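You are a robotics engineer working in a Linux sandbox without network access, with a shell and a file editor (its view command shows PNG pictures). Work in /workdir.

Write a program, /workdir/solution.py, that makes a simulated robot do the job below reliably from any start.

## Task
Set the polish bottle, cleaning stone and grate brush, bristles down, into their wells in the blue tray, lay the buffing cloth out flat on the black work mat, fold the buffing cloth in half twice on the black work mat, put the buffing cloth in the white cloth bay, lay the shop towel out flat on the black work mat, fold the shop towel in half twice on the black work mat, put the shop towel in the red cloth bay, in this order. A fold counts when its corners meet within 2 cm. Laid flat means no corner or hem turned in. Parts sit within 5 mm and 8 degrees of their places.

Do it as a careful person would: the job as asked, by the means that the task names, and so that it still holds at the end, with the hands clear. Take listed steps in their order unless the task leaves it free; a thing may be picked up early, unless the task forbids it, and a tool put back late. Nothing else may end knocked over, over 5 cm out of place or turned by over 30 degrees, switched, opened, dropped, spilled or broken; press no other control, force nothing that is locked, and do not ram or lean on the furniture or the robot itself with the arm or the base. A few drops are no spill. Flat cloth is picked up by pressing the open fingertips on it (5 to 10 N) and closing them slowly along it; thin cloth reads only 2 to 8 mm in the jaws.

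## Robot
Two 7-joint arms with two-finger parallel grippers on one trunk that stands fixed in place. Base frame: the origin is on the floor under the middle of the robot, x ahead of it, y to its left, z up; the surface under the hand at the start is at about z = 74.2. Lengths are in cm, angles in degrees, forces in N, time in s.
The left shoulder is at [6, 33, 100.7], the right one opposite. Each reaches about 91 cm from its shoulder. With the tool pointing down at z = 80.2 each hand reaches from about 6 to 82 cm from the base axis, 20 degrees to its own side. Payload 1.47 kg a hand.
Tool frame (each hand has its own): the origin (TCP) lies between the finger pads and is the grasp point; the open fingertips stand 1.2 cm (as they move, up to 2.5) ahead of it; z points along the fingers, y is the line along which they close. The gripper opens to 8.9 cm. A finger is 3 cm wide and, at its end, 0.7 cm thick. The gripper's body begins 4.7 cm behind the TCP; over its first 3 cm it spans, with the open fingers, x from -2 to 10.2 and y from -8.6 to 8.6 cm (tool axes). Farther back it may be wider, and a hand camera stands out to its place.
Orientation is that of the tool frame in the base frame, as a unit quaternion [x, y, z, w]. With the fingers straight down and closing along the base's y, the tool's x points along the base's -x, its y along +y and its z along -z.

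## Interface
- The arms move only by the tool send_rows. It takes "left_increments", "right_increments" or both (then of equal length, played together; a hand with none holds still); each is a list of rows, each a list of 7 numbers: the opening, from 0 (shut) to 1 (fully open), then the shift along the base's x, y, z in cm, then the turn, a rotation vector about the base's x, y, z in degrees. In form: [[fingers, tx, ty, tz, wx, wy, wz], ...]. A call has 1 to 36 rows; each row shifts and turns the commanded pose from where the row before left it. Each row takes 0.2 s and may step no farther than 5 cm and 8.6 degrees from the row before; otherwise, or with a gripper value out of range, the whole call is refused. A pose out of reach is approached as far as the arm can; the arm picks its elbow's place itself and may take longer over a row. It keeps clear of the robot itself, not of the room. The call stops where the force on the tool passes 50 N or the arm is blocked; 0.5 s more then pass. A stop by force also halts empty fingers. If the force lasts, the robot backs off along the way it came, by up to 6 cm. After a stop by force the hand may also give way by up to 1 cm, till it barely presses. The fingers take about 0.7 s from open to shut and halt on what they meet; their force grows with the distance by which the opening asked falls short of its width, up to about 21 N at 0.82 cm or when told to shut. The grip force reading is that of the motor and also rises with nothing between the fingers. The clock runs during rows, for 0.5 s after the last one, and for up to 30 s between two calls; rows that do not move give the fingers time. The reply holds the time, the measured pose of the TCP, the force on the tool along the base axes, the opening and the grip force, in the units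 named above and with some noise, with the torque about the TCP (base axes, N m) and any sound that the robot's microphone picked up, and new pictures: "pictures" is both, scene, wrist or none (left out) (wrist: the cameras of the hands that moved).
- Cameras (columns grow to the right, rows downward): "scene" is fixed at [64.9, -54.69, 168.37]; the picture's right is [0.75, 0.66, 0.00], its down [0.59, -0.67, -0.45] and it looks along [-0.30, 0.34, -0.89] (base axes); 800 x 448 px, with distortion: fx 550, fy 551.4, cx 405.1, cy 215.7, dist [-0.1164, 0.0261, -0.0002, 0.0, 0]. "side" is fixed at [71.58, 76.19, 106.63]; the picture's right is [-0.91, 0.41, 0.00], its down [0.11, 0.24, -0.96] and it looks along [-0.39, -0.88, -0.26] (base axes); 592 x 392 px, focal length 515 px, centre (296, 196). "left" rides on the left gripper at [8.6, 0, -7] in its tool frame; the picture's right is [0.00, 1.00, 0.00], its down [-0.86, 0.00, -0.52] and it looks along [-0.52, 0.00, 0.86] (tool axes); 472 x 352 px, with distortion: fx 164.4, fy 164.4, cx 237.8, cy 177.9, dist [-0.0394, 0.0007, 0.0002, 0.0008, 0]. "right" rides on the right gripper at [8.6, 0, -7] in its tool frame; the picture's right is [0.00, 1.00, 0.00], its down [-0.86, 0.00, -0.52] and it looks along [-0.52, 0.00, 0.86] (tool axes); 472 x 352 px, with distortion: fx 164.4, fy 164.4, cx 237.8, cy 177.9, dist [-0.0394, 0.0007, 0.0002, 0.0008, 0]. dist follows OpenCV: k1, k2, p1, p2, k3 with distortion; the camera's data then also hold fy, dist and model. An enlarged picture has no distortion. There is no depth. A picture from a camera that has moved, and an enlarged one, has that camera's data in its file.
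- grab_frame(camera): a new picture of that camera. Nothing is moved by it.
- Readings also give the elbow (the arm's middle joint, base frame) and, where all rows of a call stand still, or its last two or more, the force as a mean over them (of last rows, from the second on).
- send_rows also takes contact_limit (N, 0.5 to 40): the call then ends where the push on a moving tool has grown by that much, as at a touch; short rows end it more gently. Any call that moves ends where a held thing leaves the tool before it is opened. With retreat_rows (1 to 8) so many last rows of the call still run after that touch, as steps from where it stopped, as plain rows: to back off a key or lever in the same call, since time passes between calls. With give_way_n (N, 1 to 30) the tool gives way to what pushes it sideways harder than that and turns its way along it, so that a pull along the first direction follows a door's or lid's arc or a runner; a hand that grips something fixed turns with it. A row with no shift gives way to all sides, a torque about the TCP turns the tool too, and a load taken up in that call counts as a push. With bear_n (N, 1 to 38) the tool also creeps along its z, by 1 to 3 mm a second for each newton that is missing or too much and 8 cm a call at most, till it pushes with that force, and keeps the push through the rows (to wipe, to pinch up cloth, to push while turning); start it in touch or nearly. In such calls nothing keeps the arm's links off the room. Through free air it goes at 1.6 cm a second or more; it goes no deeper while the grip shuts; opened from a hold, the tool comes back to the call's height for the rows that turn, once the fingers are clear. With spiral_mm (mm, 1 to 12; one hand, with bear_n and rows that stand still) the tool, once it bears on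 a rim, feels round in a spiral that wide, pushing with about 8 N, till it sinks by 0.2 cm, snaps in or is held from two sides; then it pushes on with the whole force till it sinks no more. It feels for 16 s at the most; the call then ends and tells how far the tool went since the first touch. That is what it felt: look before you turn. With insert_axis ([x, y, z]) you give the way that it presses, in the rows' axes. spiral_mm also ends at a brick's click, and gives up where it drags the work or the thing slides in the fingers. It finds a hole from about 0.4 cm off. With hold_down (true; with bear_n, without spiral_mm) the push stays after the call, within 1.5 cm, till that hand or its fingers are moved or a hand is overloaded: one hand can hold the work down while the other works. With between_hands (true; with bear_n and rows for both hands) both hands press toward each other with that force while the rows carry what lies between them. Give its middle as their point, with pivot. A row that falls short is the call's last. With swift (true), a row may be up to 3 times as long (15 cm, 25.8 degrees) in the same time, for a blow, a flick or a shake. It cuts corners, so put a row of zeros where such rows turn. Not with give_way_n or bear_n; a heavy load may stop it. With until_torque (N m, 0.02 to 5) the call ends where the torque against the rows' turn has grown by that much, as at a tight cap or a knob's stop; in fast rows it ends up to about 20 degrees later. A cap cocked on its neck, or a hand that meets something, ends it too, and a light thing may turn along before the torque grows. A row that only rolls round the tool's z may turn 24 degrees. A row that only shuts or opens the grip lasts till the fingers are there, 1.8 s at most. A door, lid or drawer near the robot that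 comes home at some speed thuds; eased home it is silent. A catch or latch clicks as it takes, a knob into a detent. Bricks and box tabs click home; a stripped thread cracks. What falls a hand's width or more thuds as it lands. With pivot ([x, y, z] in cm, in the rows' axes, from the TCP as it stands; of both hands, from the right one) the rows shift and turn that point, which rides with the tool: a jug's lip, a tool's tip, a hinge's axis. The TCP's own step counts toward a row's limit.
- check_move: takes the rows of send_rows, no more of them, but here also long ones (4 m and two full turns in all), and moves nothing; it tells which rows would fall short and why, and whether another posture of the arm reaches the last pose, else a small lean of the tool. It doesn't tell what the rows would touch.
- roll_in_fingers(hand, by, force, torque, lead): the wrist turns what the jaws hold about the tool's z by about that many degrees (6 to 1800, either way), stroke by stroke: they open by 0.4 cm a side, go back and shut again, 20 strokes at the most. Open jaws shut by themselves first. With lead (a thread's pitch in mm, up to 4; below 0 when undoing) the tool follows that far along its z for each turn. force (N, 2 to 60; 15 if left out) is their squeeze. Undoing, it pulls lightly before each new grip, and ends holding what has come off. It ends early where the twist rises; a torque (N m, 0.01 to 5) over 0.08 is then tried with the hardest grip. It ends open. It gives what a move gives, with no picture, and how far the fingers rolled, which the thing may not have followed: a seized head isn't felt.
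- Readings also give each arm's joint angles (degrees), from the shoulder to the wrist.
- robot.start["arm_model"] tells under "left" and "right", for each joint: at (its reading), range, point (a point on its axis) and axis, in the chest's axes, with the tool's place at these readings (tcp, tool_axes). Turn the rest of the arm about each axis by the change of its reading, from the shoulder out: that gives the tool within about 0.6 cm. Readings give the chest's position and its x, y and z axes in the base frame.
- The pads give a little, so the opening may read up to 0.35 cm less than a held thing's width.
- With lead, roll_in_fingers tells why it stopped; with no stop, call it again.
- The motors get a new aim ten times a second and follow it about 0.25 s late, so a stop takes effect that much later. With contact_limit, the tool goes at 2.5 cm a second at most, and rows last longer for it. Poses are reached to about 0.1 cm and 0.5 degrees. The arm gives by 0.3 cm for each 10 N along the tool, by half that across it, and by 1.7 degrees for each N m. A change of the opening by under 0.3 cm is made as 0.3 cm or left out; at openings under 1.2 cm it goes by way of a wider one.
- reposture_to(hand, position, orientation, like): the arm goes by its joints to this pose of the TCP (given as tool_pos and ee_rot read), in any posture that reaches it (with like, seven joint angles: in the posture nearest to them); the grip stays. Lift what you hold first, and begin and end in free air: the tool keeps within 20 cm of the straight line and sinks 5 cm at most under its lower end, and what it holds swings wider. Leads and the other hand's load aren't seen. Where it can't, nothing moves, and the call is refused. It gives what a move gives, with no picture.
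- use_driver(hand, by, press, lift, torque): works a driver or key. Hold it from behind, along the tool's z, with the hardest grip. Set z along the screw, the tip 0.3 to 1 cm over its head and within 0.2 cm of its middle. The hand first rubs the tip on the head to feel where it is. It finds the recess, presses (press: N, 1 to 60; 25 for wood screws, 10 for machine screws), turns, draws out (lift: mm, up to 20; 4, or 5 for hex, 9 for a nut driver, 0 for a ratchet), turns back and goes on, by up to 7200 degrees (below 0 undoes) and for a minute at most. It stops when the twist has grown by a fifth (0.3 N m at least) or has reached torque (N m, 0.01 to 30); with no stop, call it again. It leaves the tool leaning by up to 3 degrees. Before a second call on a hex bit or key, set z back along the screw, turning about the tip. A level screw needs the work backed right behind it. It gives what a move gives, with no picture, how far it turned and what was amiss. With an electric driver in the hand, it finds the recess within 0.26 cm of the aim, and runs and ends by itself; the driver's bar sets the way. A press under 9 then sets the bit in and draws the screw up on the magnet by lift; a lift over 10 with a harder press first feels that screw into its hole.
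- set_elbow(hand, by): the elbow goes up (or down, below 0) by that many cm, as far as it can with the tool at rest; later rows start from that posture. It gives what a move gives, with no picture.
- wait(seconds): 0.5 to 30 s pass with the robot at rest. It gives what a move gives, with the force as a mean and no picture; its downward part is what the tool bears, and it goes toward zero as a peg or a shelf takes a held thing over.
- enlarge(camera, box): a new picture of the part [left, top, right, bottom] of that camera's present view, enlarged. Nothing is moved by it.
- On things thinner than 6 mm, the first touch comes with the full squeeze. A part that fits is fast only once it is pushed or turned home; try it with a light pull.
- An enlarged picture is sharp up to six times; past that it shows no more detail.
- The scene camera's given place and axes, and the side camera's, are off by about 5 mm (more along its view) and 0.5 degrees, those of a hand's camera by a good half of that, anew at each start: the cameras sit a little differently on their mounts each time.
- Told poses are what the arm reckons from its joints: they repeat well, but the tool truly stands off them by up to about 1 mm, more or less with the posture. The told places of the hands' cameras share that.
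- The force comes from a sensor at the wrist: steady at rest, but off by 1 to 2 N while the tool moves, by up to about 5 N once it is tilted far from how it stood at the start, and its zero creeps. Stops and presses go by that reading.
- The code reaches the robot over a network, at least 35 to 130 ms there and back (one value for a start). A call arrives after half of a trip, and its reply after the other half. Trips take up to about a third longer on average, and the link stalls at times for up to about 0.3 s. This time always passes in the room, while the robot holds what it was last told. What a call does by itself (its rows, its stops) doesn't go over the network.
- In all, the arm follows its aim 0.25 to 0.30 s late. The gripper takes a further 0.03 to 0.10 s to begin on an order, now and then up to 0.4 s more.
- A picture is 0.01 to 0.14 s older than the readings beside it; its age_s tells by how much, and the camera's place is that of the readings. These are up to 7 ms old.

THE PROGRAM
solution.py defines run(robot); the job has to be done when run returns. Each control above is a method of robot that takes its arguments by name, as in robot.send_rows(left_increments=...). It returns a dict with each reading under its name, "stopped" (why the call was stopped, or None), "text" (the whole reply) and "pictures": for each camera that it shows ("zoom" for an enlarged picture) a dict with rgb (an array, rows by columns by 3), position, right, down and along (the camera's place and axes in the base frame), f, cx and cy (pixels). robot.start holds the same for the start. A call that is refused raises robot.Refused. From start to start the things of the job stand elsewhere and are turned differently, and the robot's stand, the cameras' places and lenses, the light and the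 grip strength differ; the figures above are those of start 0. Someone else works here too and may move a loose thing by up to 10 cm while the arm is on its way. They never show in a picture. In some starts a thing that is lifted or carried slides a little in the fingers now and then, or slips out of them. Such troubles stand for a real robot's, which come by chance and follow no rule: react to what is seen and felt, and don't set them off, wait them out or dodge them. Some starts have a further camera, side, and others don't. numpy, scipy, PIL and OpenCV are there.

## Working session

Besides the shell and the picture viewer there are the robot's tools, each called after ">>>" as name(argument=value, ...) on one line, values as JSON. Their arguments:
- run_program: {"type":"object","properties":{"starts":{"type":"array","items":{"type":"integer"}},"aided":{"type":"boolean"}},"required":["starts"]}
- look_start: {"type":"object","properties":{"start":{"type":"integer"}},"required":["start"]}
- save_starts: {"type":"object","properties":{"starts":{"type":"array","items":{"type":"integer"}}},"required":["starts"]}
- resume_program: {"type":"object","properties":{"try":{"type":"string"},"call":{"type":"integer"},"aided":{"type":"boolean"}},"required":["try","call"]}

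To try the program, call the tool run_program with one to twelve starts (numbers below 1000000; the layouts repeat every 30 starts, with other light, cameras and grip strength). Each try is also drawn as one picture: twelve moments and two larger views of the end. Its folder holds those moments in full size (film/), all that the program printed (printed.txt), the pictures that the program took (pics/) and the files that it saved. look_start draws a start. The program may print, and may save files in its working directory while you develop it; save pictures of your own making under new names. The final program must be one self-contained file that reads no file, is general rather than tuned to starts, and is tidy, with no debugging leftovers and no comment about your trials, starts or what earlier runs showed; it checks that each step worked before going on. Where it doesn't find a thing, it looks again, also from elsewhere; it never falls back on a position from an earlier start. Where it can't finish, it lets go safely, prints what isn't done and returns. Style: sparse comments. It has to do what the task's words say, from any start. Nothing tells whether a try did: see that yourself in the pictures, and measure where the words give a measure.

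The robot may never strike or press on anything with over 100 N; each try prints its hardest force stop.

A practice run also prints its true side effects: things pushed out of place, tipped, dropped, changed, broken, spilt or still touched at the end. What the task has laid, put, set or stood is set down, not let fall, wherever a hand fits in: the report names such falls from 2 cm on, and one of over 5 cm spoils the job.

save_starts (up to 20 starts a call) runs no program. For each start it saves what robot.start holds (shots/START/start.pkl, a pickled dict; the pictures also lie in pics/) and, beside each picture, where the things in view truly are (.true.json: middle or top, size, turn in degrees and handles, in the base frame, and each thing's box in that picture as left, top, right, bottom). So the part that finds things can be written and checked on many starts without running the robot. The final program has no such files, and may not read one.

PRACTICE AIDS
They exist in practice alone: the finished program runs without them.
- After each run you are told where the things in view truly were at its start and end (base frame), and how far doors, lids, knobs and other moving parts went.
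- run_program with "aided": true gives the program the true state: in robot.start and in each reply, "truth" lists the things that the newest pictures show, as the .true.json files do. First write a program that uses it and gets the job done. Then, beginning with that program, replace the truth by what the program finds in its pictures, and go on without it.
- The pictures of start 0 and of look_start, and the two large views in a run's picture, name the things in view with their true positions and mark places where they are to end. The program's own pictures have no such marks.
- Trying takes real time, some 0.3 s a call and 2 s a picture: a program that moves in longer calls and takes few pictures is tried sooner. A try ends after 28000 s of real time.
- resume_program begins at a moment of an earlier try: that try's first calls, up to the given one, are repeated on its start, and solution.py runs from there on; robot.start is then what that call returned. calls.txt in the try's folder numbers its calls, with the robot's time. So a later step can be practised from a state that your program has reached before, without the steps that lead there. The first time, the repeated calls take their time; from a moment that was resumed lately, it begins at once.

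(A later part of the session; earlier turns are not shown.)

```bash
cd /workdir && sed -n 420,600p src/p6_cloth.py; cat src/p5_sheets.py
```

```text
            self.go('right', stations[0], dict(grip.under(1.8, .4, .5), width=0), step=2, may_empty=True)
            self.unhook(grip)
            raise Trouble('a layer has stayed on the mat')
        self.go('right', *stations[2:], step=2)
        self.go('right', dict(yaw=min(self.yaw('right'), -130)))
        self.raise_elbow('right')

    def put_away(self, sheet, side):
        """Draws the packet in over the bay's outer wall, so that it lies down in one piece."""
        self.refit_tray()
        self.lift_packet(sheet, side)
        end, yaw = np.sign(self.cloth.bay[0]), bearing(self.tray.axes[:, 0]) - 270
        outward = self.tray.axes[:2, 0] * end
        bay = self.last_seen = self.in_tray(self.cloth.bay - (0, side == FAR))[:2]
        self.go('right', dict(to=vec(max(bay[0], 40), bay[1], 104), yaw=yaw), step=3)
        self.raise_elbow('right', 8)
        HOOK(self, 'over')
        tilt = end * toward(np.clip(bearing(bay - SHOULDER['right']), -4, 4))
        self.go('right', *[dict(to=vec(bay + outward * s, z), lean=tilt * lean) for s, z, lean in SLIDE_IN], step=1.5)
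        self.check_pinch(['right'])
        self.go('right', dict(by=vec(-outward * .4, .3), width=2.4, rows=2), dict(by=vec(-outward, 2), rows=3), dict(by=3 * UP),
                dict(z=92, lean=(0, 0)), may_empty=True)

    def square_up(self, bottom, ways, room, enough):
        """Strokes the packet's upper layers onto its bottom corner, and returns how far apart the four corners then lie."""
        strokes, lead = Grid((-3, -3), (5.1, 4.1), .2).xy.reshape(-1, 2), vec(0, 1)
        for attempt in range(4):
            view = self.close_ups({'right': (bottom, ways)})['right']
            ends = sorted((ways @ (end - bottom) for end in raised_corners(self.cloth, view, bottom, ways)), key=lambda end: end[1])
            if not ends:
                return np.inf
            top = ends[0]
            lead = np.clip(ends[1] - top, (-1, 0), (.7, 3)) if len(ends) > 1 else lead
            corners = np.array([top, top + lead, (top + lead) / 2, (0, 0)])
            shift = min(strokes, key=lambda s: widest_gap(np.c_[corners + FOLLOW * s, RISE]) + .04 * norm(s))
            gap = widest_gap(np.c_[corners, RISE])
            SEEN(self, 'corners', np.array(ends), bottom, ways, gap, shift)
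            spot = bottom + (top - np.where(shift < -.4, 5.5, 2.6)) @ ways
            if gap < enough or gap > 5.5 or norm(shift) < .4 or attempt == 3 or min(room(spot), room(spot + shift @ ways)) < 2:
                return widest_gap(corners)
            yaw = wrist_yaw('right', spot, bearing(ways[0]), 180, -270)
            self.fly({'right': (vec(max(spot[0], 30), spot[1], 90), yaw)}, 90)
            self.press_drag({'right': ([(spot, 1.2), (spot, .3)], yaw)}, {'right': (shift + .15 * unit(shift)) @ ways}, 4, (-15 * (spot[0] < 32), 0))
            self.go('right', dict(to=vec(max(spot[0], 32), spot[1], 90), lean=(0, 0)))
            STEP(self, 'square', None)

    def room_on_mat(self, points):
        return room_within(points, self.mat, 2 * MAT_RIM[0])

    def room_in_bay(self, points):
        return room_within(points, Pose(self.in_tray(self.cloth.bay), self.tray.axes), BAY_SIZE)

    def settle(self, sheet):
        """Strokes the packet's top along its open edge: the layers fan out at the hems as it is carried."""
        ways = self.tray.axes[:2, :2].T * [[np.sign(self.cloth.bay[0])], [-1]]
        corner = sheet.corners[(sheet.corners @ ways.sum(0)).argmax()]
        self.close_ups({'right': (corner, ways)})  # DEV
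        spot, yaw = corner - vec(5, 3.2) @ ways, bearing(self.tray.axes[:, 0]) - 270
        self.fly({'right': (vec(max(spot[0], 30), spot[1], 90), yaw)}, 90)
        self.press_drag({'right': ([(spot, 1.2), (spot, .3)], yaw)}, {'right': self.cloth.fan * ways[0]}, 4, (-15 * (spot[0] < 32), 0))
        self.go('right', dict(to=vec(max(spot[0], 32), spot[1], 90), lean=(0, 0)))
        self.close_ups({'right': (corner, ways)})  # DEV

    def lay_down(self):
        """Lowers whatever cloth the hands hold onto the mat and lets it go."""
        holding = [h for h in HANDS if self.width[h] < .1 and self.opening(h) > .08]
        if holding and min(self.place(h)[2] for h in holding) > 81:
            shift = self.work_spot() - np.mean([self.place(h)[:2] for h in holding], 0)
            if norm(shift) > 20:
                self.move({h: [dict(z=104, lean=(0, 0)), dict(by=vec(shift - (6, 0), 0))] for h in holding}, step=3)
                shift = vec(12, 0)
            self.move({h: [dict(by=vec(shift * .8, 0), z=78.5)] for h in holding}, step=2)
            self.last_seen = self.work_spot()
        elif holding:
            self.move({h: [dict(z=min(self.place(h)[2], 77.8))] for h in holding}, step=2, may_empty=True)

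    def withdraw(self):
        """Opens the hands a little and takes them up and apart, the left one first."""
        def rise(hand):
            here = self.place(hand)
            inward = unit(SHOULDER[hand] - here[:2]) * np.clip(4 - spare_reach(hand, here), 0, 4)
            self.go(hand, dict(width=max(self.width[hand], 1.8), rows=2), dict(by=-2 * self.axes(hand)[:, 2] + vec(inward, 0), rows=2),
                    dict(z=max(here[2], 84)), may_empty=True)
        for step in (self.lay_down, lambda: rise('left'), lambda: self.park('left'), lambda: rise('right')):
            try:
                step()
            except Trouble as trouble:
                print(f'While letting go: {trouble}')

    def lay_flat_or_fold(self, sheet, tries):
        on_mat = self.room_on_mat(sheet.rim) > -.5 and self.shortfall(sheet) < 0
        off_bottle = sheet.corners[NEAR_RIGHT][1] - self.in_tray(BOTTLE.well)[1] - (BITE - self.cloth.bite) / 2
        square = abs(bearing(-sheet.outs[3])) < 3.5 and norm(sheet.centre - self.work_spot()) < 2.2 and off_bottle > 8.9
        in_place = on_mat and (square or tries['spread'] > 1 and off_bottle > 8.6)
        turned_in = sheet.turned_in(1.1 if tries['iron'] else 2.5)
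        is_ironed = in_place and tries['iron'] and sheet.is_flat() and (tries['unroll'] or not turned_in)
        if is_ironed and sheet.bow()[0] > 1.45 and tries['hem'] < 2:
            tries['hem'] += 1
            self.draw_out(sheet)
        elif is_ironed:
            STEP(self, 'flat', sheet)
            tries['true up'] = tries['fold'] = tries['lift'] = 0
            self.first_fold(sheet)
        elif in_place and turned_in and tries['spread'] and tries['unroll'] < 2 and sheet.measures(CLOTH - 1, CLOTH, 4):
            tries['unroll'] += 1
            self.unroll(sheet, turned_in)
        elif in_place and sheet.measures(CLOTH, CLOTH, 3.2) and tries['iron'] < 2:
            tries['iron'] += 1
            self.iron(sheet)
        elif self.shortfall(sheet) > -.7:
            self.fetch(sheet)
        elif on_mat and any(self.astride(grip, 0) for grip in self.far_grips(sheet).values()) and tries['draw'] < 2:
            tries['draw'] += 1
            self.draw_back(sheet, 2.5)
        else:
            tries['spread'] += 1
            tries['iron'], tries['unroll'], tries['hem'], self.flat = 0, 0, 0, None
            self.spread(sheet)

    def pack(self, cloth):
        """Takes the cloth into its bay, each step chosen by the outline that the last one left; tells whether it lies well there."""
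        self.cloth, self.flat, side, tries = cloth, None, None, Counter()
        self.last_seen = self.mat.place[:2] + cloth.bay * (1.4, 0) + (3, 36)
        while tries['step'] < 24 and tries['trouble'] < 6:
            tries['step'] += 1
            try:
                sheet = self.inspect()
                if self.room_in_bay(sheet.centre) > 0:
                    STEP(self, 'square' if tries['settle'] else 'bay', sheet)
                    if tries['settle'] or side != FAR or self.room_in_bay(sheet.rim) < -1.5:
                        return self.room_in_bay(sheet.rim) > -.8 and sheet.measures(CLOTH / 2, CLOTH / 2, 2.5)
                    tries['settle'] += 1
                    self.settle(sheet)
                elif self.flat and sheet.area < 300:
                    STEP(self, 'fold2', sheet)
                    self.park('left')
                    if not cloth.is_stiff:
                        self.square_up(self.lower_corner(sheet, NEAR_LEFT), sheet.ways_out(NEAR_LEFT), self.room_on_mat, 1.85)
                    if cloth.is_stiff: self.close_ups({'right': (self.lower_corner(sheet, NEAR_LEFT), sheet.ways_out(NEAR_LEFT))})  # DEV
                    tries['lift'] += 1
                    side = FAR if tries['lift'] == tries['fold'] == 1 else RIGHT
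                    self.put_away(sheet, side)
                elif self.flat and sheet.measures(CLOTH / 2 + .3, CLOTH + .2, 4.5):
                    STEP(self, 'fold1', sheet)
                    tries['true up'] += 1
                    if tries['true up'] > 2 or not self.true_up(sheet, 1.2 if tries['fold'] else 1.9):
                        tries['true up'], tries['fold'] = 0, tries['fold'] + 1
                        self.second_fold(sheet, min(cloth.bite + .6 * (tries['fold'] - 1), BITE))
                else:
                    self.lay_flat_or_fold(sheet, tries)
            except Trouble as trouble:
                print(f'{cloth.name}: {trouble}')
                tries['trouble'] += 1
                self.withdraw()
        raise Trouble(f'the {cloth.name} is not folded in its bay')


# ---------------------------------------------------------------- cloths as seen

CLOTH = 27.8
NEAR_RIGHT, FAR_RIGHT, FAR_LEFT, NEAR_LEFT = range(4)
RIGHT, FAR = 0, 1
BITE = 3.4


@dataclass(eq=False)
class Cloth:
    """A cloth, and the allowances for how its fabric handles."""
    name: str
    tint: str
    bay: np.ndarray
    is_stiff: bool
    drift: float  # how far it wanders to the left as it is laid out
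    trims: tuple  # where the first fold sets the right and the left corner, away from the robot and to the left of the lower ones
    bite: float  # the breadth of edge with which two layers buckle up together in a pinch
    bear: float  # the push for that pinch
    setback: float  # how far from the lower hems the second fold sets the upper ones
    packed: float  # the least opening of the jaws on all layers of a crease
    fan: float  # how far the packet's top has to be stroked along the tray once it lies in the bay


CLOTHS = (Cloth('buffing cloth', 'yellow', WHITE_BAY, False, 1, ((1.4, 0), (-.4, 0)), BITE, 6, -.4, .22, -1.3),
          Cloth('shop towel', 'green', RED_BAY, True, .1, ((.6, 1.2), (0, .6)), 2.7, 10, 0, .28, 1.3))


def leftward(v):
    return vec(-v[1], v[0])


class Sheet:
    """A cloth's outline from above. Side k runs counter-clockwise from corner k to the next."""

    def __init__(self, rim, views, is_whole):
        self.rim, self.views, self.is_whole = rim, views, is_whole
        self.area = cv2.contourArea(np.float32(rim))
        box = cv2.boxPoints(cv2.minAreaRect(np.float32(rim)))
        self.centre = vec(box.mean(0))
        tips = sorted(box, key=lambda p: (bearing(p - self.centre) + 180) % 360)
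        for k in list(range(4)) * 3:
            tips[k] = rim[(rim @ leftward(tips[k - 1] - tips[(k + 1) % 4])).argmax()]
        self.tips = np.roll(tips, -np.argmin(np.sum(tips, 1)), 0)
        self.outs = np.array([-leftward(unit(self.tips[(k + 1) % 4] - self.tips[k])) for k in range(4)])
        self.corners = np.array([self.full_corner(k) for k in range(4)])
        self.sides = np.linalg.norm(np.roll(self.corners, -1, 0) - self.corners, axis=1)
        self.gaps = np.array([np.linalg.norm(rim - corner, axis=1).min() for corner in self.corners])

    def full_corner(self, k):
        """Where the corner would be if none of it were turned in."""
        near, outs = self.rim[np.linalg.norm(self.rim - self.tips[k], axis=1) < 5], self.outs[[k - 1, k]]
        return np.linalg.lstsq(outs, (near @ outs.T).max(0), rcond=.05)[0]

    def edge(self, place, out):
        """The outermost point of the cloth in front of a finger at this place."""
        ahead = self.rim[np.abs((self.rim - place) @ leftward(out)) < 1.2]
        return place + out * ((ahead - place) @ out).max() if len(ahead) else place

    def ways_out(self, k):
        """The outward directions at corner k: across the near or far hem, and across the right or left one."""
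        return self.outs[[(3, 0), (1, 0), (1, 2), (3, 2)][k], ]

    def measures(self, depth, width, play):
        """Whether it is a rectangle so deep, away from the robot, and so wide."""
        return np.abs(self.sides - (depth, width, depth, width)).max() < play and self.gaps.max() < play + .3

    def turned_in(self, slack):
        """The far corners that fall short by more than this slack or are blunt, with how far each should come out."""
        found = {}
        for k, side in ((FAR_RIGHT, 0), (FAR_LEFT, 2)):
            missing = np.clip(vec(CLOTH + .4 - self.sides[side], CLOTH - self.sides[1]), 0, (4, self.gaps[k] * 1.5))
            if missing[0] > slack or self.gaps[k] > .85:
                found[k] = (missing + .7 * max(self.gaps[k] - .5, 0)) @ self.ways_out(k)
        return found

    def bow(self):
        """How far the near hem lags behind the line between its corners, and where."""
        marks, out = np.linspace(self.corners[NEAR_RIGHT], self.corners[NEAR_LEFT], 11)[3:-3], self.outs[3]
        return max((((mark - self.edge(mark, out)) @ out, self.edge(mark, out)) for mark in marks), key=lambda found: found[0])

    def is_flat(self):
        return self.measures(CLOTH + .5, CLOTH + .5, 1.25) and self.gaps.max() < 1.05 and self.area > 712


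def find_sheet(cloth, views, grid, z):
    shown, weights = np.zeros(grid.shape), np.zeros(grid.shape)
    for view in views:
        rgb, seen = view.plan(grid, z)
        weight = seen / (((grid.xy - view.place[:2]) ** 2).sum(-1) + (view.place[2] - z) ** 2) ** 3
        shown, weights = shown + weight * colour(cloth.tint, rgb), weights + weight
    mask = cv2.morphologyEx(np.uint8(shown > .6 * weights), cv2.MORPH_CLOSE, np.ones((5, 5)))
    contours = cv2.findContours(mask, cv2.RETR_EXTERNAL, cv2.CHAIN_APPROX_NONE)[0]
    rim = max(contours, key=cv2.contourArea, default=None)
    if rim is None or cv2.contourArea(rim) * grid.cell ** 2 < 20:
        return None
    columns, rows = rim[:, 0].T
    is_whole = cv2.erode(np.uint8(weights > 0), np.ones((5, 5)))[rows, columns].all()
    return Sheet(grid.xy[rows, columns], views, is_whole)


def raised_corners(cloth, view, corner, ways):
    """Where the bright lines of up to two upturned edges, which run along ways[0], end; the clearer one comes first."""
    steps = Grid((-7, -6), (3.5, 3.5), .04)
    rgb = view.sample(view.project(np.dstack([corner + steps.xy @ ways, np.full(steps.shape, MAT + 1.3)]))[0])
    glow = cv2.GaussianBlur(np.log(rgb[..., 1]), (0, 0), sigmaX=.7, sigmaY=2)
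    ridge = (glow - np.maximum(np.roll(glow, 4, 1), np.roll(glow, -4, 1))) * (np.roll(colour(cloth.tint, rgb), 5, 1) > .2)
    merit = np.clip(ridge, 0, .09) - .027
    ends = []
    for _ in range(2):
        total = merit.copy()
        for row in range(1, len(total)):
            last = total[row - 1]
            total[row] += np.maximum(last, np.maximum(np.roll(last, 1), np.roll(last, -1)) - .012)
        row, column = np.unravel_index(total.argmax(), total.shape)
        if total.max() < 1:
            break
        ends.append(corner + steps.xy[row, column] @ ways)
        for row in range(row, -1, -1):
            column += total[row, max(column - 1, 0):column + 2].argmax() - (column > 0)
            merit[row, max(column - 5, 0):column + 6] = -.027
    return ends


def widest_gap(points):
    return np.linalg.norm(points[:, None] - points, axis=-1).max()


def room_within(points, pose, size):
    """How far these points keep inside a rectangle."""
    return (size / 2 - np.abs((points - pose.place[:2]) @ pose.axes[:2, :2])).min()
```

```bash
cd /workdir && cat dev/r8.py dev/mk.sh dev/seq.sh; head -60 runs/118_start5/log.txt | cut -c1-260; ls runs/118_start5 | head -30
```

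```text
trace(Folder, 'unroll', 'draw_out', 'unhook', 'crimp', 'true_up', 'square_up', 'withdraw', 'iron', 'scoop', 'settle', 'lift_packet')
STAGE = ['']
J = lambda a: str(np.round(a, 1).tolist()).replace(' ', '')
def line4(cloth):
    c = true(cloth); D = np.linalg.norm(c[:, None] - c, axis=-1); H = np.linalg.norm((c[:, None] - c)[..., :2], axis=-1)
    return f'c0 {J(c[0])} rel {J(c[1:] - c[0])} max {D.max():.1f} xy {H.max():.1f}'
def SEEN(b, what, *a):
    c = true(b.cloth)[:, :2]
    if what == 'corners':
        ends, bottom, ways, gap, shift = a
        log('RESULT   corners', f'gap {gap:.1f} shift {J(shift)} err c0 {J(ways @ (bottom - c[0]))}', *[f'c{k + 1} {J(e - ways @ (c[k + 1] - bottom))}' for k, e in enumerate(ends)])
    else: log('RESULT  ', what, *[x if isinstance(x, str) else J(x) for x in a])
def HOOK(b, what, *a):
    if what == 'close': log('CLOSE2', b.cloth.tint, STAGE[0], a[0], CALLS[0], a[1].round(2).tolist(), a[2].round(3).tolist()); return
    if what in ('scooped', 'over', 'unbrushed'):
        tr(b); log('RESULT', b.cloth.tint, what, '#%d' % CALLS[0], line4(b.cloth))
        if what == 'over' and PEEK: peek(b, b.place('right') - 7 * UP, 11, 'scene')
        return
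    if what in ('loose', 'drawn', 'closed') and PEEK:
        tr(b); log('RESULT', b.cloth.tint, what, '#%d' % CALLS[0], line4(b.cloth), b.force('right'))
    if what in ('loose', 'drawn'): return
    if what == 'right': zoom(b, 'right', (170, 130, 302, 230))
    log('RESULT   hook', what, 'op', b.opening('right'), b.opening('left'), 'gf', b.now['right_gripper_force'])
def STEP(b, what, s):
    cloth = b.cloth; STAGE[0] = what
    if s is None: tr(b)
    c = true(cloth); D = np.linalg.norm(c[:, None] - c, axis=-1)
    if what in ('fold2', 'bay', 'square'): line = line4(cloth)
    elif what == 'fold1': line = f'{J(c[2] - c[1])} {J(c[3] - c[0])} max {max(D[1, 2], D[0, 3]):.1f}'
    else: line = f"open {TRUTH[cloth.name]['lies_open']} top {TRUTH[cloth.name]['top_z']} {J(c)}"
    log('RESULT', cloth.tint, what, '#%d' % CALLS[0], line)
    if s: log('RESULT   seen', f'area {s.area:.0f} sides {s.sides.round(1)} gaps {s.gaps.round(1)} corners {J(s.corners)}'); state(b)
PEEK = False
def run(robot):
    b = Folder(Spy(robot)); BENCH[0] = b; MOST[0] = 12
    v = min(POSES, key=lambda p: norm(vec(p[1]) - vec(robot.start['right_tool_pos'], robot.start['left_tool_pos'])))[0]; log('RESULT variant', VARIANTS[v % len(VARIANTS)]); [setattr(CLOTHS[k[0] == 'g'], k[2:], x) for k, x in VARIANTS[v % len(VARIANTS)].items()]
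    try:
        views = b.survey()
        for part in PARTS: b.stow(part, views)
        b.park('right'); b.calibrate_left(); state(b)
        for cloth in CLOTHS: log('RESULT packed', b.pack(cloth))
        b.back_off()
    except Exception: print(traceback.format_exc()[-100:]); log(traceback.format_exc())
cd /workdir; cat src/p[0-8]*.py dev/dbg.py "$@" > solution.py; python3 -m py_compile solution.py; rm -rf __pycache__
for d in /workdir/runs/$1_start*; do echo -n "$(basename $d): "; grep -E "^(spread|iron|fetch|first_fold|second_fold|put_away|withdraw|unroll|pack|settle|draw_out|draw_back)|PRINT" $d/log.txt | awk '/^spread/{printf "S"; next} /^unroll/{printf "u";next} /^settle/{printf "s";next} /^draw_out/{printf "o";next} /^iron/{printf "i";next} /^fetch/{printf "f";next} /^first/{printf "1";next} /^second/{printf "2";next} /^put/{printf "P";next} /^withdraw/{printf "w";next} /^pack/{printf " | ";next} /PRINT/{printf "!"}'; echo; done
RESULT variant {'g_trims': ((0.6, 1.2), (0, 0.6))}
survey ()
   #1 t1.6 send  l [42.   38.03 99.99] F[0.1, 0.2, 0.1] op 8.89 gf 0.0 ey 47 j7 -164 J[52, -36, -48, 132, -27] r [ 46.03 -18.59 101.96] F[0.0, 0.1, 0.1] op 8.89 gf 0.0 ey -41 j7 -145 J[85, -20, -57, 118, -18] 
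   #2 t2.8 repo {'hand': 'left', 'position': [42.0, 38.03, 99.99], 'orientation': [0.001, 1.0, -0.001, 0.0], 'like': [7.954000252131792, -23.635773170419803, 0.0, 131.6, 0.0, 75.4, -163.9]} l [41.98 38.01 99.97] F[-0.1, -0.1, 0.1] op 8.89 gf 0.0 ey 40 j7 -175 
   #3 t4.8 repo {'hand': 'right', 'position': [46.01, -18.58, 102.0], 'orientation': [0.002, 1.0, 0.0, 0.0], 'like': [19.819664535873713, -11.195090200795796, 0.0, 118.5, 0.0, 73.8, -145.0]} r [ 46.02 -18.57 101.94] F[-0.1, 0.2, 0.0] op 8.89 gf 0.1 ey -33 j7 -
   #4 look right
calibrate_right (<[ 40.18 -37.57  76.35] 0> ())
   #5 t7.9 send  r [ 42.18 -26.62  92.11] F[-0.1, 0.0, 0.3] op 8.89 gf 0.0 ey -33 j7 -80 J[9, -16, 1, 142, 1] 
   #6 look right
   #7 t10.7 send  r [ 43.1  -28.04  95.99] F[0.0, 0.0, -0.4] op 8.89 gf 0.2 ey -32 j7 5 J[-4, -18, 10, 136, 4] 
   #8 look right
   #9 t13.3 send  r [ 42.28 -26.5   91.97] F[-0.5, 0.2, 0.0] op 8.89 gf 0.1 ey -30 j7 79 J[-12, -17, 22, 141, 8] 
   #10 look right
 -> fit (<[ 40.55 -37.23  76.35] -0> 0.95)
 -> fit (<[ 40.55 -37.23  76.35] -0> 0.95)
 -> fit (<[ 39.13 -37.23  76.35] -0> 0.41)
 -> fit (<[ 38.69 -37.24  76.35] -0> 0.40)
 -> fit (<[ 40.55 -37.23  76.35] -0> 0.95)
 -> fit (<[ 37.13 -37.21  76.35] -0> 0.36)
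 -> fit (<[ 42.14 -37.23  76.35] -0> 0.37)
 -> fit (<[ 44.02 -37.24  76.35] -0> 0.37)
 -> fit (<[ 40.55 -37.23  76.35] -0> 0.95)
 -> calibrate_right True
   #11 t18.9 send  r [ 46.87  -6.1  103.13] F[-0.5, -0.1, 0.1] op 8.89 gf 0.1 ey -30 j7 -56 J[10, 2, 23, 104, -1] 
   #12 look right
 -> fit (<[40.63 -6.34 74.2 ] -0> 0.97)
candidates (polish bottle ())
 -> fit (<[43.6   4.38 80.15] -0> 0.87)
 -> fit (<[ 37.59 -19.17  80.15] 12> 0.41)
 -> fit (<[ 44.64 -19.4   80.15] 2> 0.33)
 -> fit (<[ 21.71 -22.62  76.1 ] 153> 0.37)
 -> fit (<[ 59.02 -22.25  76.1 ] -176> 0.30)
 -> fit (<[ 39.26 -21.54  76.1 ] -105> 0.42)
 -> candidates ((0.35 <[43.6   4.38 80.15] -0> upright) (0.14 <[ 37.59 -19.17  80.15] 12> upright) (0.11 <[ 44.64 -19.4   80.15] 2> upright) (0.04 <[ 39.26 -21.54  76.1 ] -105> end) (0.04 <[ 21.71 -22.62  76.1 ] 153> end))
candidates (cleaning stone ())
 -> fit (<[ 28.17 -13.2   76.3 ] 123> 0.85)
 -> fit (<[29.11  8.02 76.3 ] -0> 0.48)
 -> fit (<[ 55.73 -16.8   76.3 ] 89> 0.33)
 -> fit (<[ 27.88 -13.35  75.75] 123> 0.59)
 -> fit (<[26.91  6.29 75.75] 90> 0.40)
 -> fit (<[ 37.15 -33.29  75.75] -0> 0.65)
 -> fit (<[29.61  7.36 77.75] -81> 0.34)
 -> fit (<[ 30.41 -12.81  77.75] 18> 0.55)
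 -> fit (<[ 29.18 -10.93  77.75] -43> 0.54)
 -> candidates ((0.43 <[ 28.17 -13.2   76.3 ] 123> upright) (0.14 <[ 27.88 -13.35  75.75] 123> side) (0.14 <[ 30.41 -12.81  77.75] 18> end) (0.13 <[ 37.15 -33.29  75.75] -0> side) (0.11 <[29.11  8.02 76.3 ] -0> upright))
candidates (grate brush ())
 -> fit (<[45.71 -7.69 76.1 ] 35> 0.94)
 -> fit (<[47.05 -6.74 76.1 ] 35> 0.50)
 -> fit (<[44.03 -8.86 76.1 ] 35> 0.56)
 -> fit (<[45.42 -7.2  75.65] 31> 0.46)
 -> fit (<[46.54 -8.86 75.65] -145> 0.60)
 -> fit (<[48.51 -7.52 75.65] -127> 0.30)
 -> fit (<[45.87 -7.91 76.1 ] 35> 0.65)
 -> fit (<[46.86 -7.2  76.1 ] 35> 0.55)
 -> fit (<[43.11 -9.89 76.1 ] 36> 0.43)
 -> fit (<[48.25 -1.83 81.25] 170> 0.47)
 -> fit (<[42.84 -5.8  81.25] -49> 0.35)
 -> fit (<[48.33 -3.78 81.25] 138> 0.41)
 -> candidates ((0.63 <[45.71 -7.69 76.1 ] 35> upright) (0.21 <[45.87 -7.91 76.1 ] 35> back) (0.17 <[46.54 -8.86 75.65] -145> side) (0.16 <[48.25 -1.83 81.25] 170> end) (0.14 <[45.42 -7.2  75.65] 31> side))
 -> survey ()
calls.txt
film
film.png
log.txt
pics
printed.txt
solution.py
v004.pkl
v006.pkl
v008.pkl
v010.pkl
v012.pkl
v014.pkl
v026.pkl
v028.pkl
v030.pkl
v032.pkl
v038.pkl
v040.pkl
v041.pkl
v043.pkl
v045.pkl
v050.pkl
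v052.pkl
v053.pkl
v055.pkl
v057.pkl
v063.pkl
v065.pkl
v066.pkl
```

```bash
cd /workdir && grep -v -E "^ -> fit|^ -> candidates|^candidates" runs/118_start5/log.txt | sed -n 18,130p | cut -c1-200; cat runs/118_start5/printed.txt | head -30; cat src/p2_things.py
```

```text
stow (polish bottle ())
locate (polish bottle ())
approach (polish bottle <[43.6   4.38 80.15] -0> upright)
   #13 t27.9 send  r [43.61  4.22 91.97] F[-0.3, -0.1, -0.1] op 8.89 gf 0.0 ey -26 j7 49 J[24, 15, 22, 108, -6] 
   #14 look right
      true [43.4, 4.6, 80.1] yaw 37.0 tilt 0
 -> approach (right <[43.43  4.47 80.15] -3>)
 -> locate (right <[43.43  4.47 80.15] -3> upright)
insert (polish bottle <[43.43  4.47 80.15] -3>)
   #15 t28.9 send  r [43.41  4.53 88.85] F[-0.5, -0.5, 0.0] op 6.0 gf 0.0 ey -26 j7 51 J[22, 17, 25, 110, -9] 
   #16 t32.3 send {'contact_limit': 6} r [43.39  4.49 81.85] F[-0.2, -0.5, 0.3] op 6.0 gf 0.1 ey -24 j7 54 J[24, 24, 22, 114, -13] 
   #17 t34.5 send  r [43.37  4.5  81.85] F[-0.5, -0.1, -0.1] op 3.76 gf 27.4 ey -24 j7 54 J[24, 24, 22, 114, -13] 
   #18 t35.7 send  r [43.39  4.45 86.74] F[-0.7, 0.4, -1.1] op 3.76 gf 27.8 ey -26 j7 52 J[23, 19, 24, 112, -10] 
   #19 t43.4 send  r [ 27.8  -27.56  86.52] F[0.0, -0.1, -1.3] op 3.76 gf 27.6 ey -36 j7 12 J[11, -47, 4, 172, 3] 
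   #20 t45.0 send {'contact_limit': 3} r [ 27.79 -27.6   84.48] F[-0.2, 0.0, -1.6] op 3.76 gf 27.4 ey -36 j7 12 J[11, -43, 4, 174, 4] 
   #21 t46.1 send  r [ 27.77 -27.62  84.42] F[0.0, 0.3, -1.4] op 3.76 gf 27.3 ey -36 j7 12 J[11, -43, 4, 174, 3] 
   #22 t48.8 send {'contact_limit': 3} r [ 27.74 -27.59  82.04] F[-1.2, -0.3, 1.2] op 3.76 gf 27.9 ey -35 j7 12 J[11, -38, 4, 176, 4] 11 (right hand): the force on the tool changed by as much as
   #23 t50.4 send  r [ 27.74 -27.59  82.04] F[-0.7, 0.0, 0.0] op 4.98 gf 0.0 ey -35 j7 12 J[11, -38, 4, 176, 4] 
   #24 t51.3 send  r [ 27.75 -27.55  87.03] F[-0.2, 0.5, -0.1] op 4.98 gf 0.1 ey -36 j7 12 J[11, -48, 4, 172, 3] 
is_seated (polish bottle)
refit_tray (polish bottle)
   #25 t54.5 send  r [ 44.6  -31.37  95.99] F[0.0, 0.3, -0.5] op 4.98 gf 0.0 ey -36 j7 -81 J[27, -16, -22, 134, -8] 
   #26 look right
      true [27.9, -27.6, 80.3] yaw 37.0 tilt 0
   #27 t57.5 send  r [ 44.58 -26.17  93.91] F[0.0, -0.4, 0.0] op 4.98 gf 0.1 ey -34 j7 12 J[18, -13, -7, 135, -2] 
   #28 look right
      true [27.9, -27.6, 80.3] yaw 37.0 tilt 0
 -> refit_tray ( )
 -> is_seated True
stow (cleaning stone ())
locate (cleaning stone ())
approach (cleaning stone <[ 28.17 -13.2   76.3 ] 123> upright)
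   #29 t63.5 send  r [ 28.04 -13.22  91.02] F[-0.1, 0.1, -0.1] op 4.98 gf 0.1 ey -42 j7 -77 J[50, -31, -8, 155, -5] 
   #30 look right
      true [28.2, -13.1, 76.3] yaw -147.0 tilt 0
   #31 t64.5 send  r [ 28.23 -13.15  83.42] F[-0.6, 0.5, -0.2] op 4.98 gf 0.1 ey -38 j7 -78 J[50, -20, -10, 162, -5] 
   #32 look right
      true [28.7, -13.1, 76.3] yaw -146.0 tilt 0
 -> approach (right <[ 28.46 -13.17  76.3 ] 123>)
 -> locate (right <[ 28.46 -13.17  76.3 ] 123> upright)
insert (cleaning stone <[ 28.46 -13.17  76.3 ] 123>)
   #33 t65.5 send  r [ 28.47 -13.2   82.89] F[-0.7, -0.2, -0.3] op 5.28 gf 0.0 ey -37 j7 -78 J[50, -19, -10, 162, -5] 
   #34 t67.8 send {'contact_limit': 6} r [ 28.47 -13.18  78.44] F[-0.4, 0.0, -0.4] op 5.28 gf 0.0 ey -34 j7 -79 J[51, -10, -10, 163, -4] 
   #35 t70.5 send  r [ 28.46 -13.18  78.45] F[-0.1, 0.1, 0.1] op 0.0 gf 23.0 ey -34 j7 -79 J[51, -10, -10, 164, -4] 
PRINT cleaning stone: the part is not in the fingers
back_off ()
   #36 t72.7 send  r [ 28.46 -13.18  95.97] F[-0.5, 0.0, -0.5] op 8.89 gf 0.1 ey -43 j7 -77 J[51, -35, -9, 149, -5] 
refit_tray (cleaning stone)
   #37 t74.6 send  r [ 44.61 -31.25  95.95] F[-0.4, 0.4, -0.1] op 8.89 gf 0.0 ey -38 j7 -80 J[33, -18, -28, 134, -9] 
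   #38 look right
      true [37.5, -14.4, 76.3] yaw -152.0 tilt 0
   #39 t77.4 send  r [ 44.63 -26.06  93.96] F[-0.1, 0.7, -0.1] op 8.89 gf 0.1 ey -35 j7 14 J[24, -13, -13, 135, -4] 
   #40 look right
      true [37.5, -14.4, 76.3] yaw -152.0 tilt 0
 -> refit_tray ( )
   #41 look right
      true [37.5, -14.4, 76.3] yaw -152.0 tilt 0
locate (cleaning stone ())
approach (cleaning stone <[ 37.45 -14.39  76.3 ] 119> upright)
   #42 t81.6 send  r [ 37.43 -14.46  90.99] F[-0.1, -0.4, -0.4] op 8.89 gf 0.1 ey -34 j7 90 J[26, -16, 4, 143, 2] 
   #43 look right
      true [37.5, -14.4, 76.3] yaw -152.0 tilt 0
   #44 t82.7 send  r [ 37.43 -14.32  83.47] F[0.0, 0.3, 0.3] op 8.89 gf 0.1 ey -32 j7 91 J[26, -7, 5, 149, 1] 
   #45 look right
      true [37.5, -14.4, 76.3] yaw -152.0 tilt 0
 -> approach (right <[ 37.43 -14.42  76.3 ] 118>)
 -> locate (right <[ 37.43 -14.42  76.3 ] 118> upright)
insert (cleaning stone <[ 37.43 -14.42  76.3 ] 118>)
   #46 t83.7 send  r [ 37.42 -14.49  82.99] F[-0.9, -0.2, 0.0] op 5.28 gf 0.0 ey -32 j7 91 J[25, -6, 5, 149, 1] 
   #47 t86.0 send {'contact_limit': 6} r [ 37.38 -14.51  79.44] F[-0.9, -0.5, 1.0] op 5.28 gf 0.1 ey -30 j7 92 J[25, 0, 5, 151, 0] 2 (right hand): the force on the tool changed by as much as 
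PRINT cleaning stone: the fingers met something on the way down
back_off ()
   #48 t88.2 send  r [ 37.39 -14.46  96.  ] F[-0.4, 0.1, 0.0] op 8.89 gf 0.1 ey -35 j7 91 J[24, -20, 6, 138, 2] 
refit_tray (cleaning stone)
   #49 t92.5 send  r [ 44.69 -31.15  96.06] F[-0.4, 0.0, -0.5] op 8.89 gf 0.2 ey -38 j7 -78 J[38, -18, -32, 134, -11] 
   #50 look right
      true [37.5, -14.4, 76.3] yaw -152.0 tilt 0
   #51 t95.4 send  r [ 44.51 -26.14  93.87] F[-0.2, 0.2, -0.1] op 8.89 gf 0.1 ey -35 j7 14 J[27, -14, -16, 136, -4] 
   #52 look right
      true [37.5, -14.4, 76.3] yaw -152.0 tilt 0
 -> refit_tray ( )
   #53 look right
      true [37.5, -14.4, 76.3] yaw -152.0 tilt 0
locate (cleaning stone ())
approach (cleaning stone <[ 37.42 -14.38  76.3 ] 118> upright)
   #54 t99.9 send  r [ 37.35 -14.42  91.05] F[-0.2, -0.1, -0.3] op 8.89 gf 0.2 ey -34 j7 92 J[29, -16, 2, 143, 1] 
   #55 look right
      true [37.5, -14.4, 76.3] yaw -152.0 tilt 0
   #56 t100.9 send  r [ 37.54 -14.46  83.38] F[-0.3, 0.1, -0.3] op 8.89 gf 0.1 ey -32 j7 91 J[28, -6, 2, 149, 1] 
   #57 look right
      true [37.5, -14.4, 76.3] yaw -152.0 tilt 0
 -> approach (right <[ 37.45 -14.43  76.3 ] 118>)
 -> locate (right <[ 37.45 -14.43  76.3 ] 118> upright)
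insert (cleaning stone <[ 37.45 -14.43  76.3 ] 118>)
   #58 t101.9 send  r [ 37.42 -14.41  82.86] F[-0.1, 0.2, 0.0] op 5.28 gf 0.2 ey -32 j7 92 J[28, -6, 2, 149, 0] 
   #59 t104.2 send {'contact_limit': 6} r [ 37.44 -14.45  79.46] F[-1.2, -0.2, 1.5] op 5.28 gf 0.1 ey -30 j7 92 J[28, 0, 3, 150, 0] 1 (right hand): the force on the tool changed by as much as 
PRINT cleaning stone: the fingers met something on the way down
back_off ()
   #60 t106.3 send  r [ 37.38 -14.4   95.98] F[-0.5, 0.2, -0.1] op 8.89 gf 0.1 ey -35 j7 91 J[27, -20, 3, 138, 1] 
refit_tray (cleaning stone)
   #61 t110.7 send  r [ 44.69 -31.31  95.97] F[-0.7, -0.2, 0.1] op 8.89 gf 0.0 ey -39 j7 -77 J[43, -20, -37, 134, -13] 
   #62 t112.1 repo {'hand': 'right', 'position': [44.69, -31.31, 95.97], 'orientation': [0.708, 0.707, 0.002, 0.0], 'like': [2.50112055645139, -15.593850840498266, 0.0, 133.8, 0.0, 62.3, -76.6]} r [ 4
   #63 look right
      true [37.5, -14.4, 76.3] yaw -152.0 tilt 0
   #64 t115.1 send  r [ 44.62 -26.25  94.  ] F[0.2, 0.1, -0.3] op 8.89 gf 0.0 ey -33 j7 8 J[3, -13, 6, 135, 2] 
   #65 look right
      true [37.5, -14.4, 76.3] yaw -152.0 tilt 0
 -> refit_tray ( )
   #66 look right
      true [37.5, -14.4, 76.3] yaw -152.0 tilt 0
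locate (cleaning stone ())
approach (cleaning stone <[ 37.44 -14.38  76.3 ] 119> upright)
   #67 t119.6 send  r [ 37.31 -14.41  90.97] F[-0.2, 0.4, 0.3] op 8.89 gf 0.0 ey -31 j7 84 J[4, -18, 26, 143, 9] 
cleaning stone: the part is not in the fingers
cleaning stone: the fingers met something on the way down
cleaning stone: the fingers met something on the way down
class Part:
    """A part's own frame lies in its middle, x along its length, z up when it stands as it should."""

    def __init__(self, name, size, well, model, tint, grip_height):
        self.name, self.size, self.well, self.model = name, vec(size), vec(well), model
        self.tint, self.grip_height = tint, grip_height

    def resting(self, xy, angle, lie, floor=MAT):
        axes = turn(0, 0, angle) @ turn(LIES[lie])
        return Pose(vec(xy, floor + np.abs(axes[2]) @ self.size / 2), axes)


LIES = {'upright': (0, 0, 0), 'side': (90, 0, 0), 'end': (0, 90, 0), 'back': (180, 0, 0)}
BOTTLE = Part('polish bottle', (3.8, 3.8, 11.9), (-12.78, 9.58), Model([
    layers((circle(1.15), 4.25), (circle(1.15), 5.95)),
    layers((circle(1.75), -5.95), (circle(1.9), -5.7), (circle(1.9), 2.7), (circle(1.7), 3.5), (circle(1.1), 4.2))]), 'blue', 7.6)
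STONE = Part('cleaning stone', (7.1, 3.1, 4.2), (-4.08, 9.58), Model(faces=box_faces(7.05, 3.05, 4.2)), 'grey', 4.2)
BRUSH = Part('grate brush', (14.1, 2.9, 3.8), (9.42, 9.58), Model([
    layers((rectangle(14.1, 2.2), -.3), (rectangle(14.1, 2.9), .1), (rectangle(14.1, 2.9), 1.5), (rectangle(14.1, 2.2), 1.9))]), 'tan', 4.2)
PARTS = (BOTTLE, STONE, BRUSH)
WELL_RIMS = [circle(1.97, BOTTLE.well, 24), rectangle(7.27, 3.3, STONE.well), rectangle(14.3, 3.1, BRUSH.well)]
WELLS = Model(rings=[layers((rim, 0)) for rim in WELL_RIMS])
TRAY_RIM = rectangle(36.4, 25.2)
TRAY_HULL = layers((TRAY_RIM, TABLE - STRIP), (TRAY_RIM, 0), (rectangle(36.4, 18.8, (0, -3.2)), TRAY_TOP - STRIP))
MAT_RIM = rectangle(36, 33.6)
WORK_MAT = Model(rings=[layers((MAT_RIM, 0))], spacing=1)
WHITE_BAY, RED_BAY, BAY_SIZE = vec(-9, -3.2), vec(9, -3.2), vec(17.6, 18)


def figures(part):
    """For each way a part can lie: its height above the floor, edges and colours as seen from above, and the turns to try."""
    half, whole = np.arange(0, 180, 7.5), np.arange(0, 360, 7.5)
    if part is BOTTLE:
        stripes = [(rectangle(1.3, 1.6, (5.1, 0)), 'blue'), (rectangle(.6, 1.6, (3.6, 0)), 'white'),
                   (rectangle(.5, 2.4, (2.3, 0)), 'blue'), (rectangle(6, 2.4, (-2, 0)), 'white')]
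        return {'upright': (11.9, [circle(1.15, sides=6)], [(circle(.8), 'blue')], [0]), 'end': (3.3, [], stripes, whole)}
    if part is STONE:
        return {lie: (z, [rectangle(a, b)], [(rectangle(a - 1.4, b - 1.4), 'grey')], half)
                for lie, (a, b, z) in {'upright': (7.1, 3.1, 4.2), 'side': (7.1, 4.2, 3.1), 'end': (4.2, 3.1, 7.1)}.items()}
    block = rectangle(14.1, 2.2, (0, -.8))
    return {'upright': (3.6, [rectangle(14.1, 2.9)], [(rectangle(13, 2), 'tan')], half),
            'side': (2.6, [block], [(rectangle(13, 1.4, (0, -.8)), 'tan')], whole),
            'back': (2, [rectangle(14.1, 2.9)], [(rectangle(13, 2.9), 'tan')], half),
            'end': (14.1, [rectangle(2.2, 2.9, (.8, 0))], [(rectangle(1.6, 2.2, (.8, 0)), 'tan')], whole)}
```

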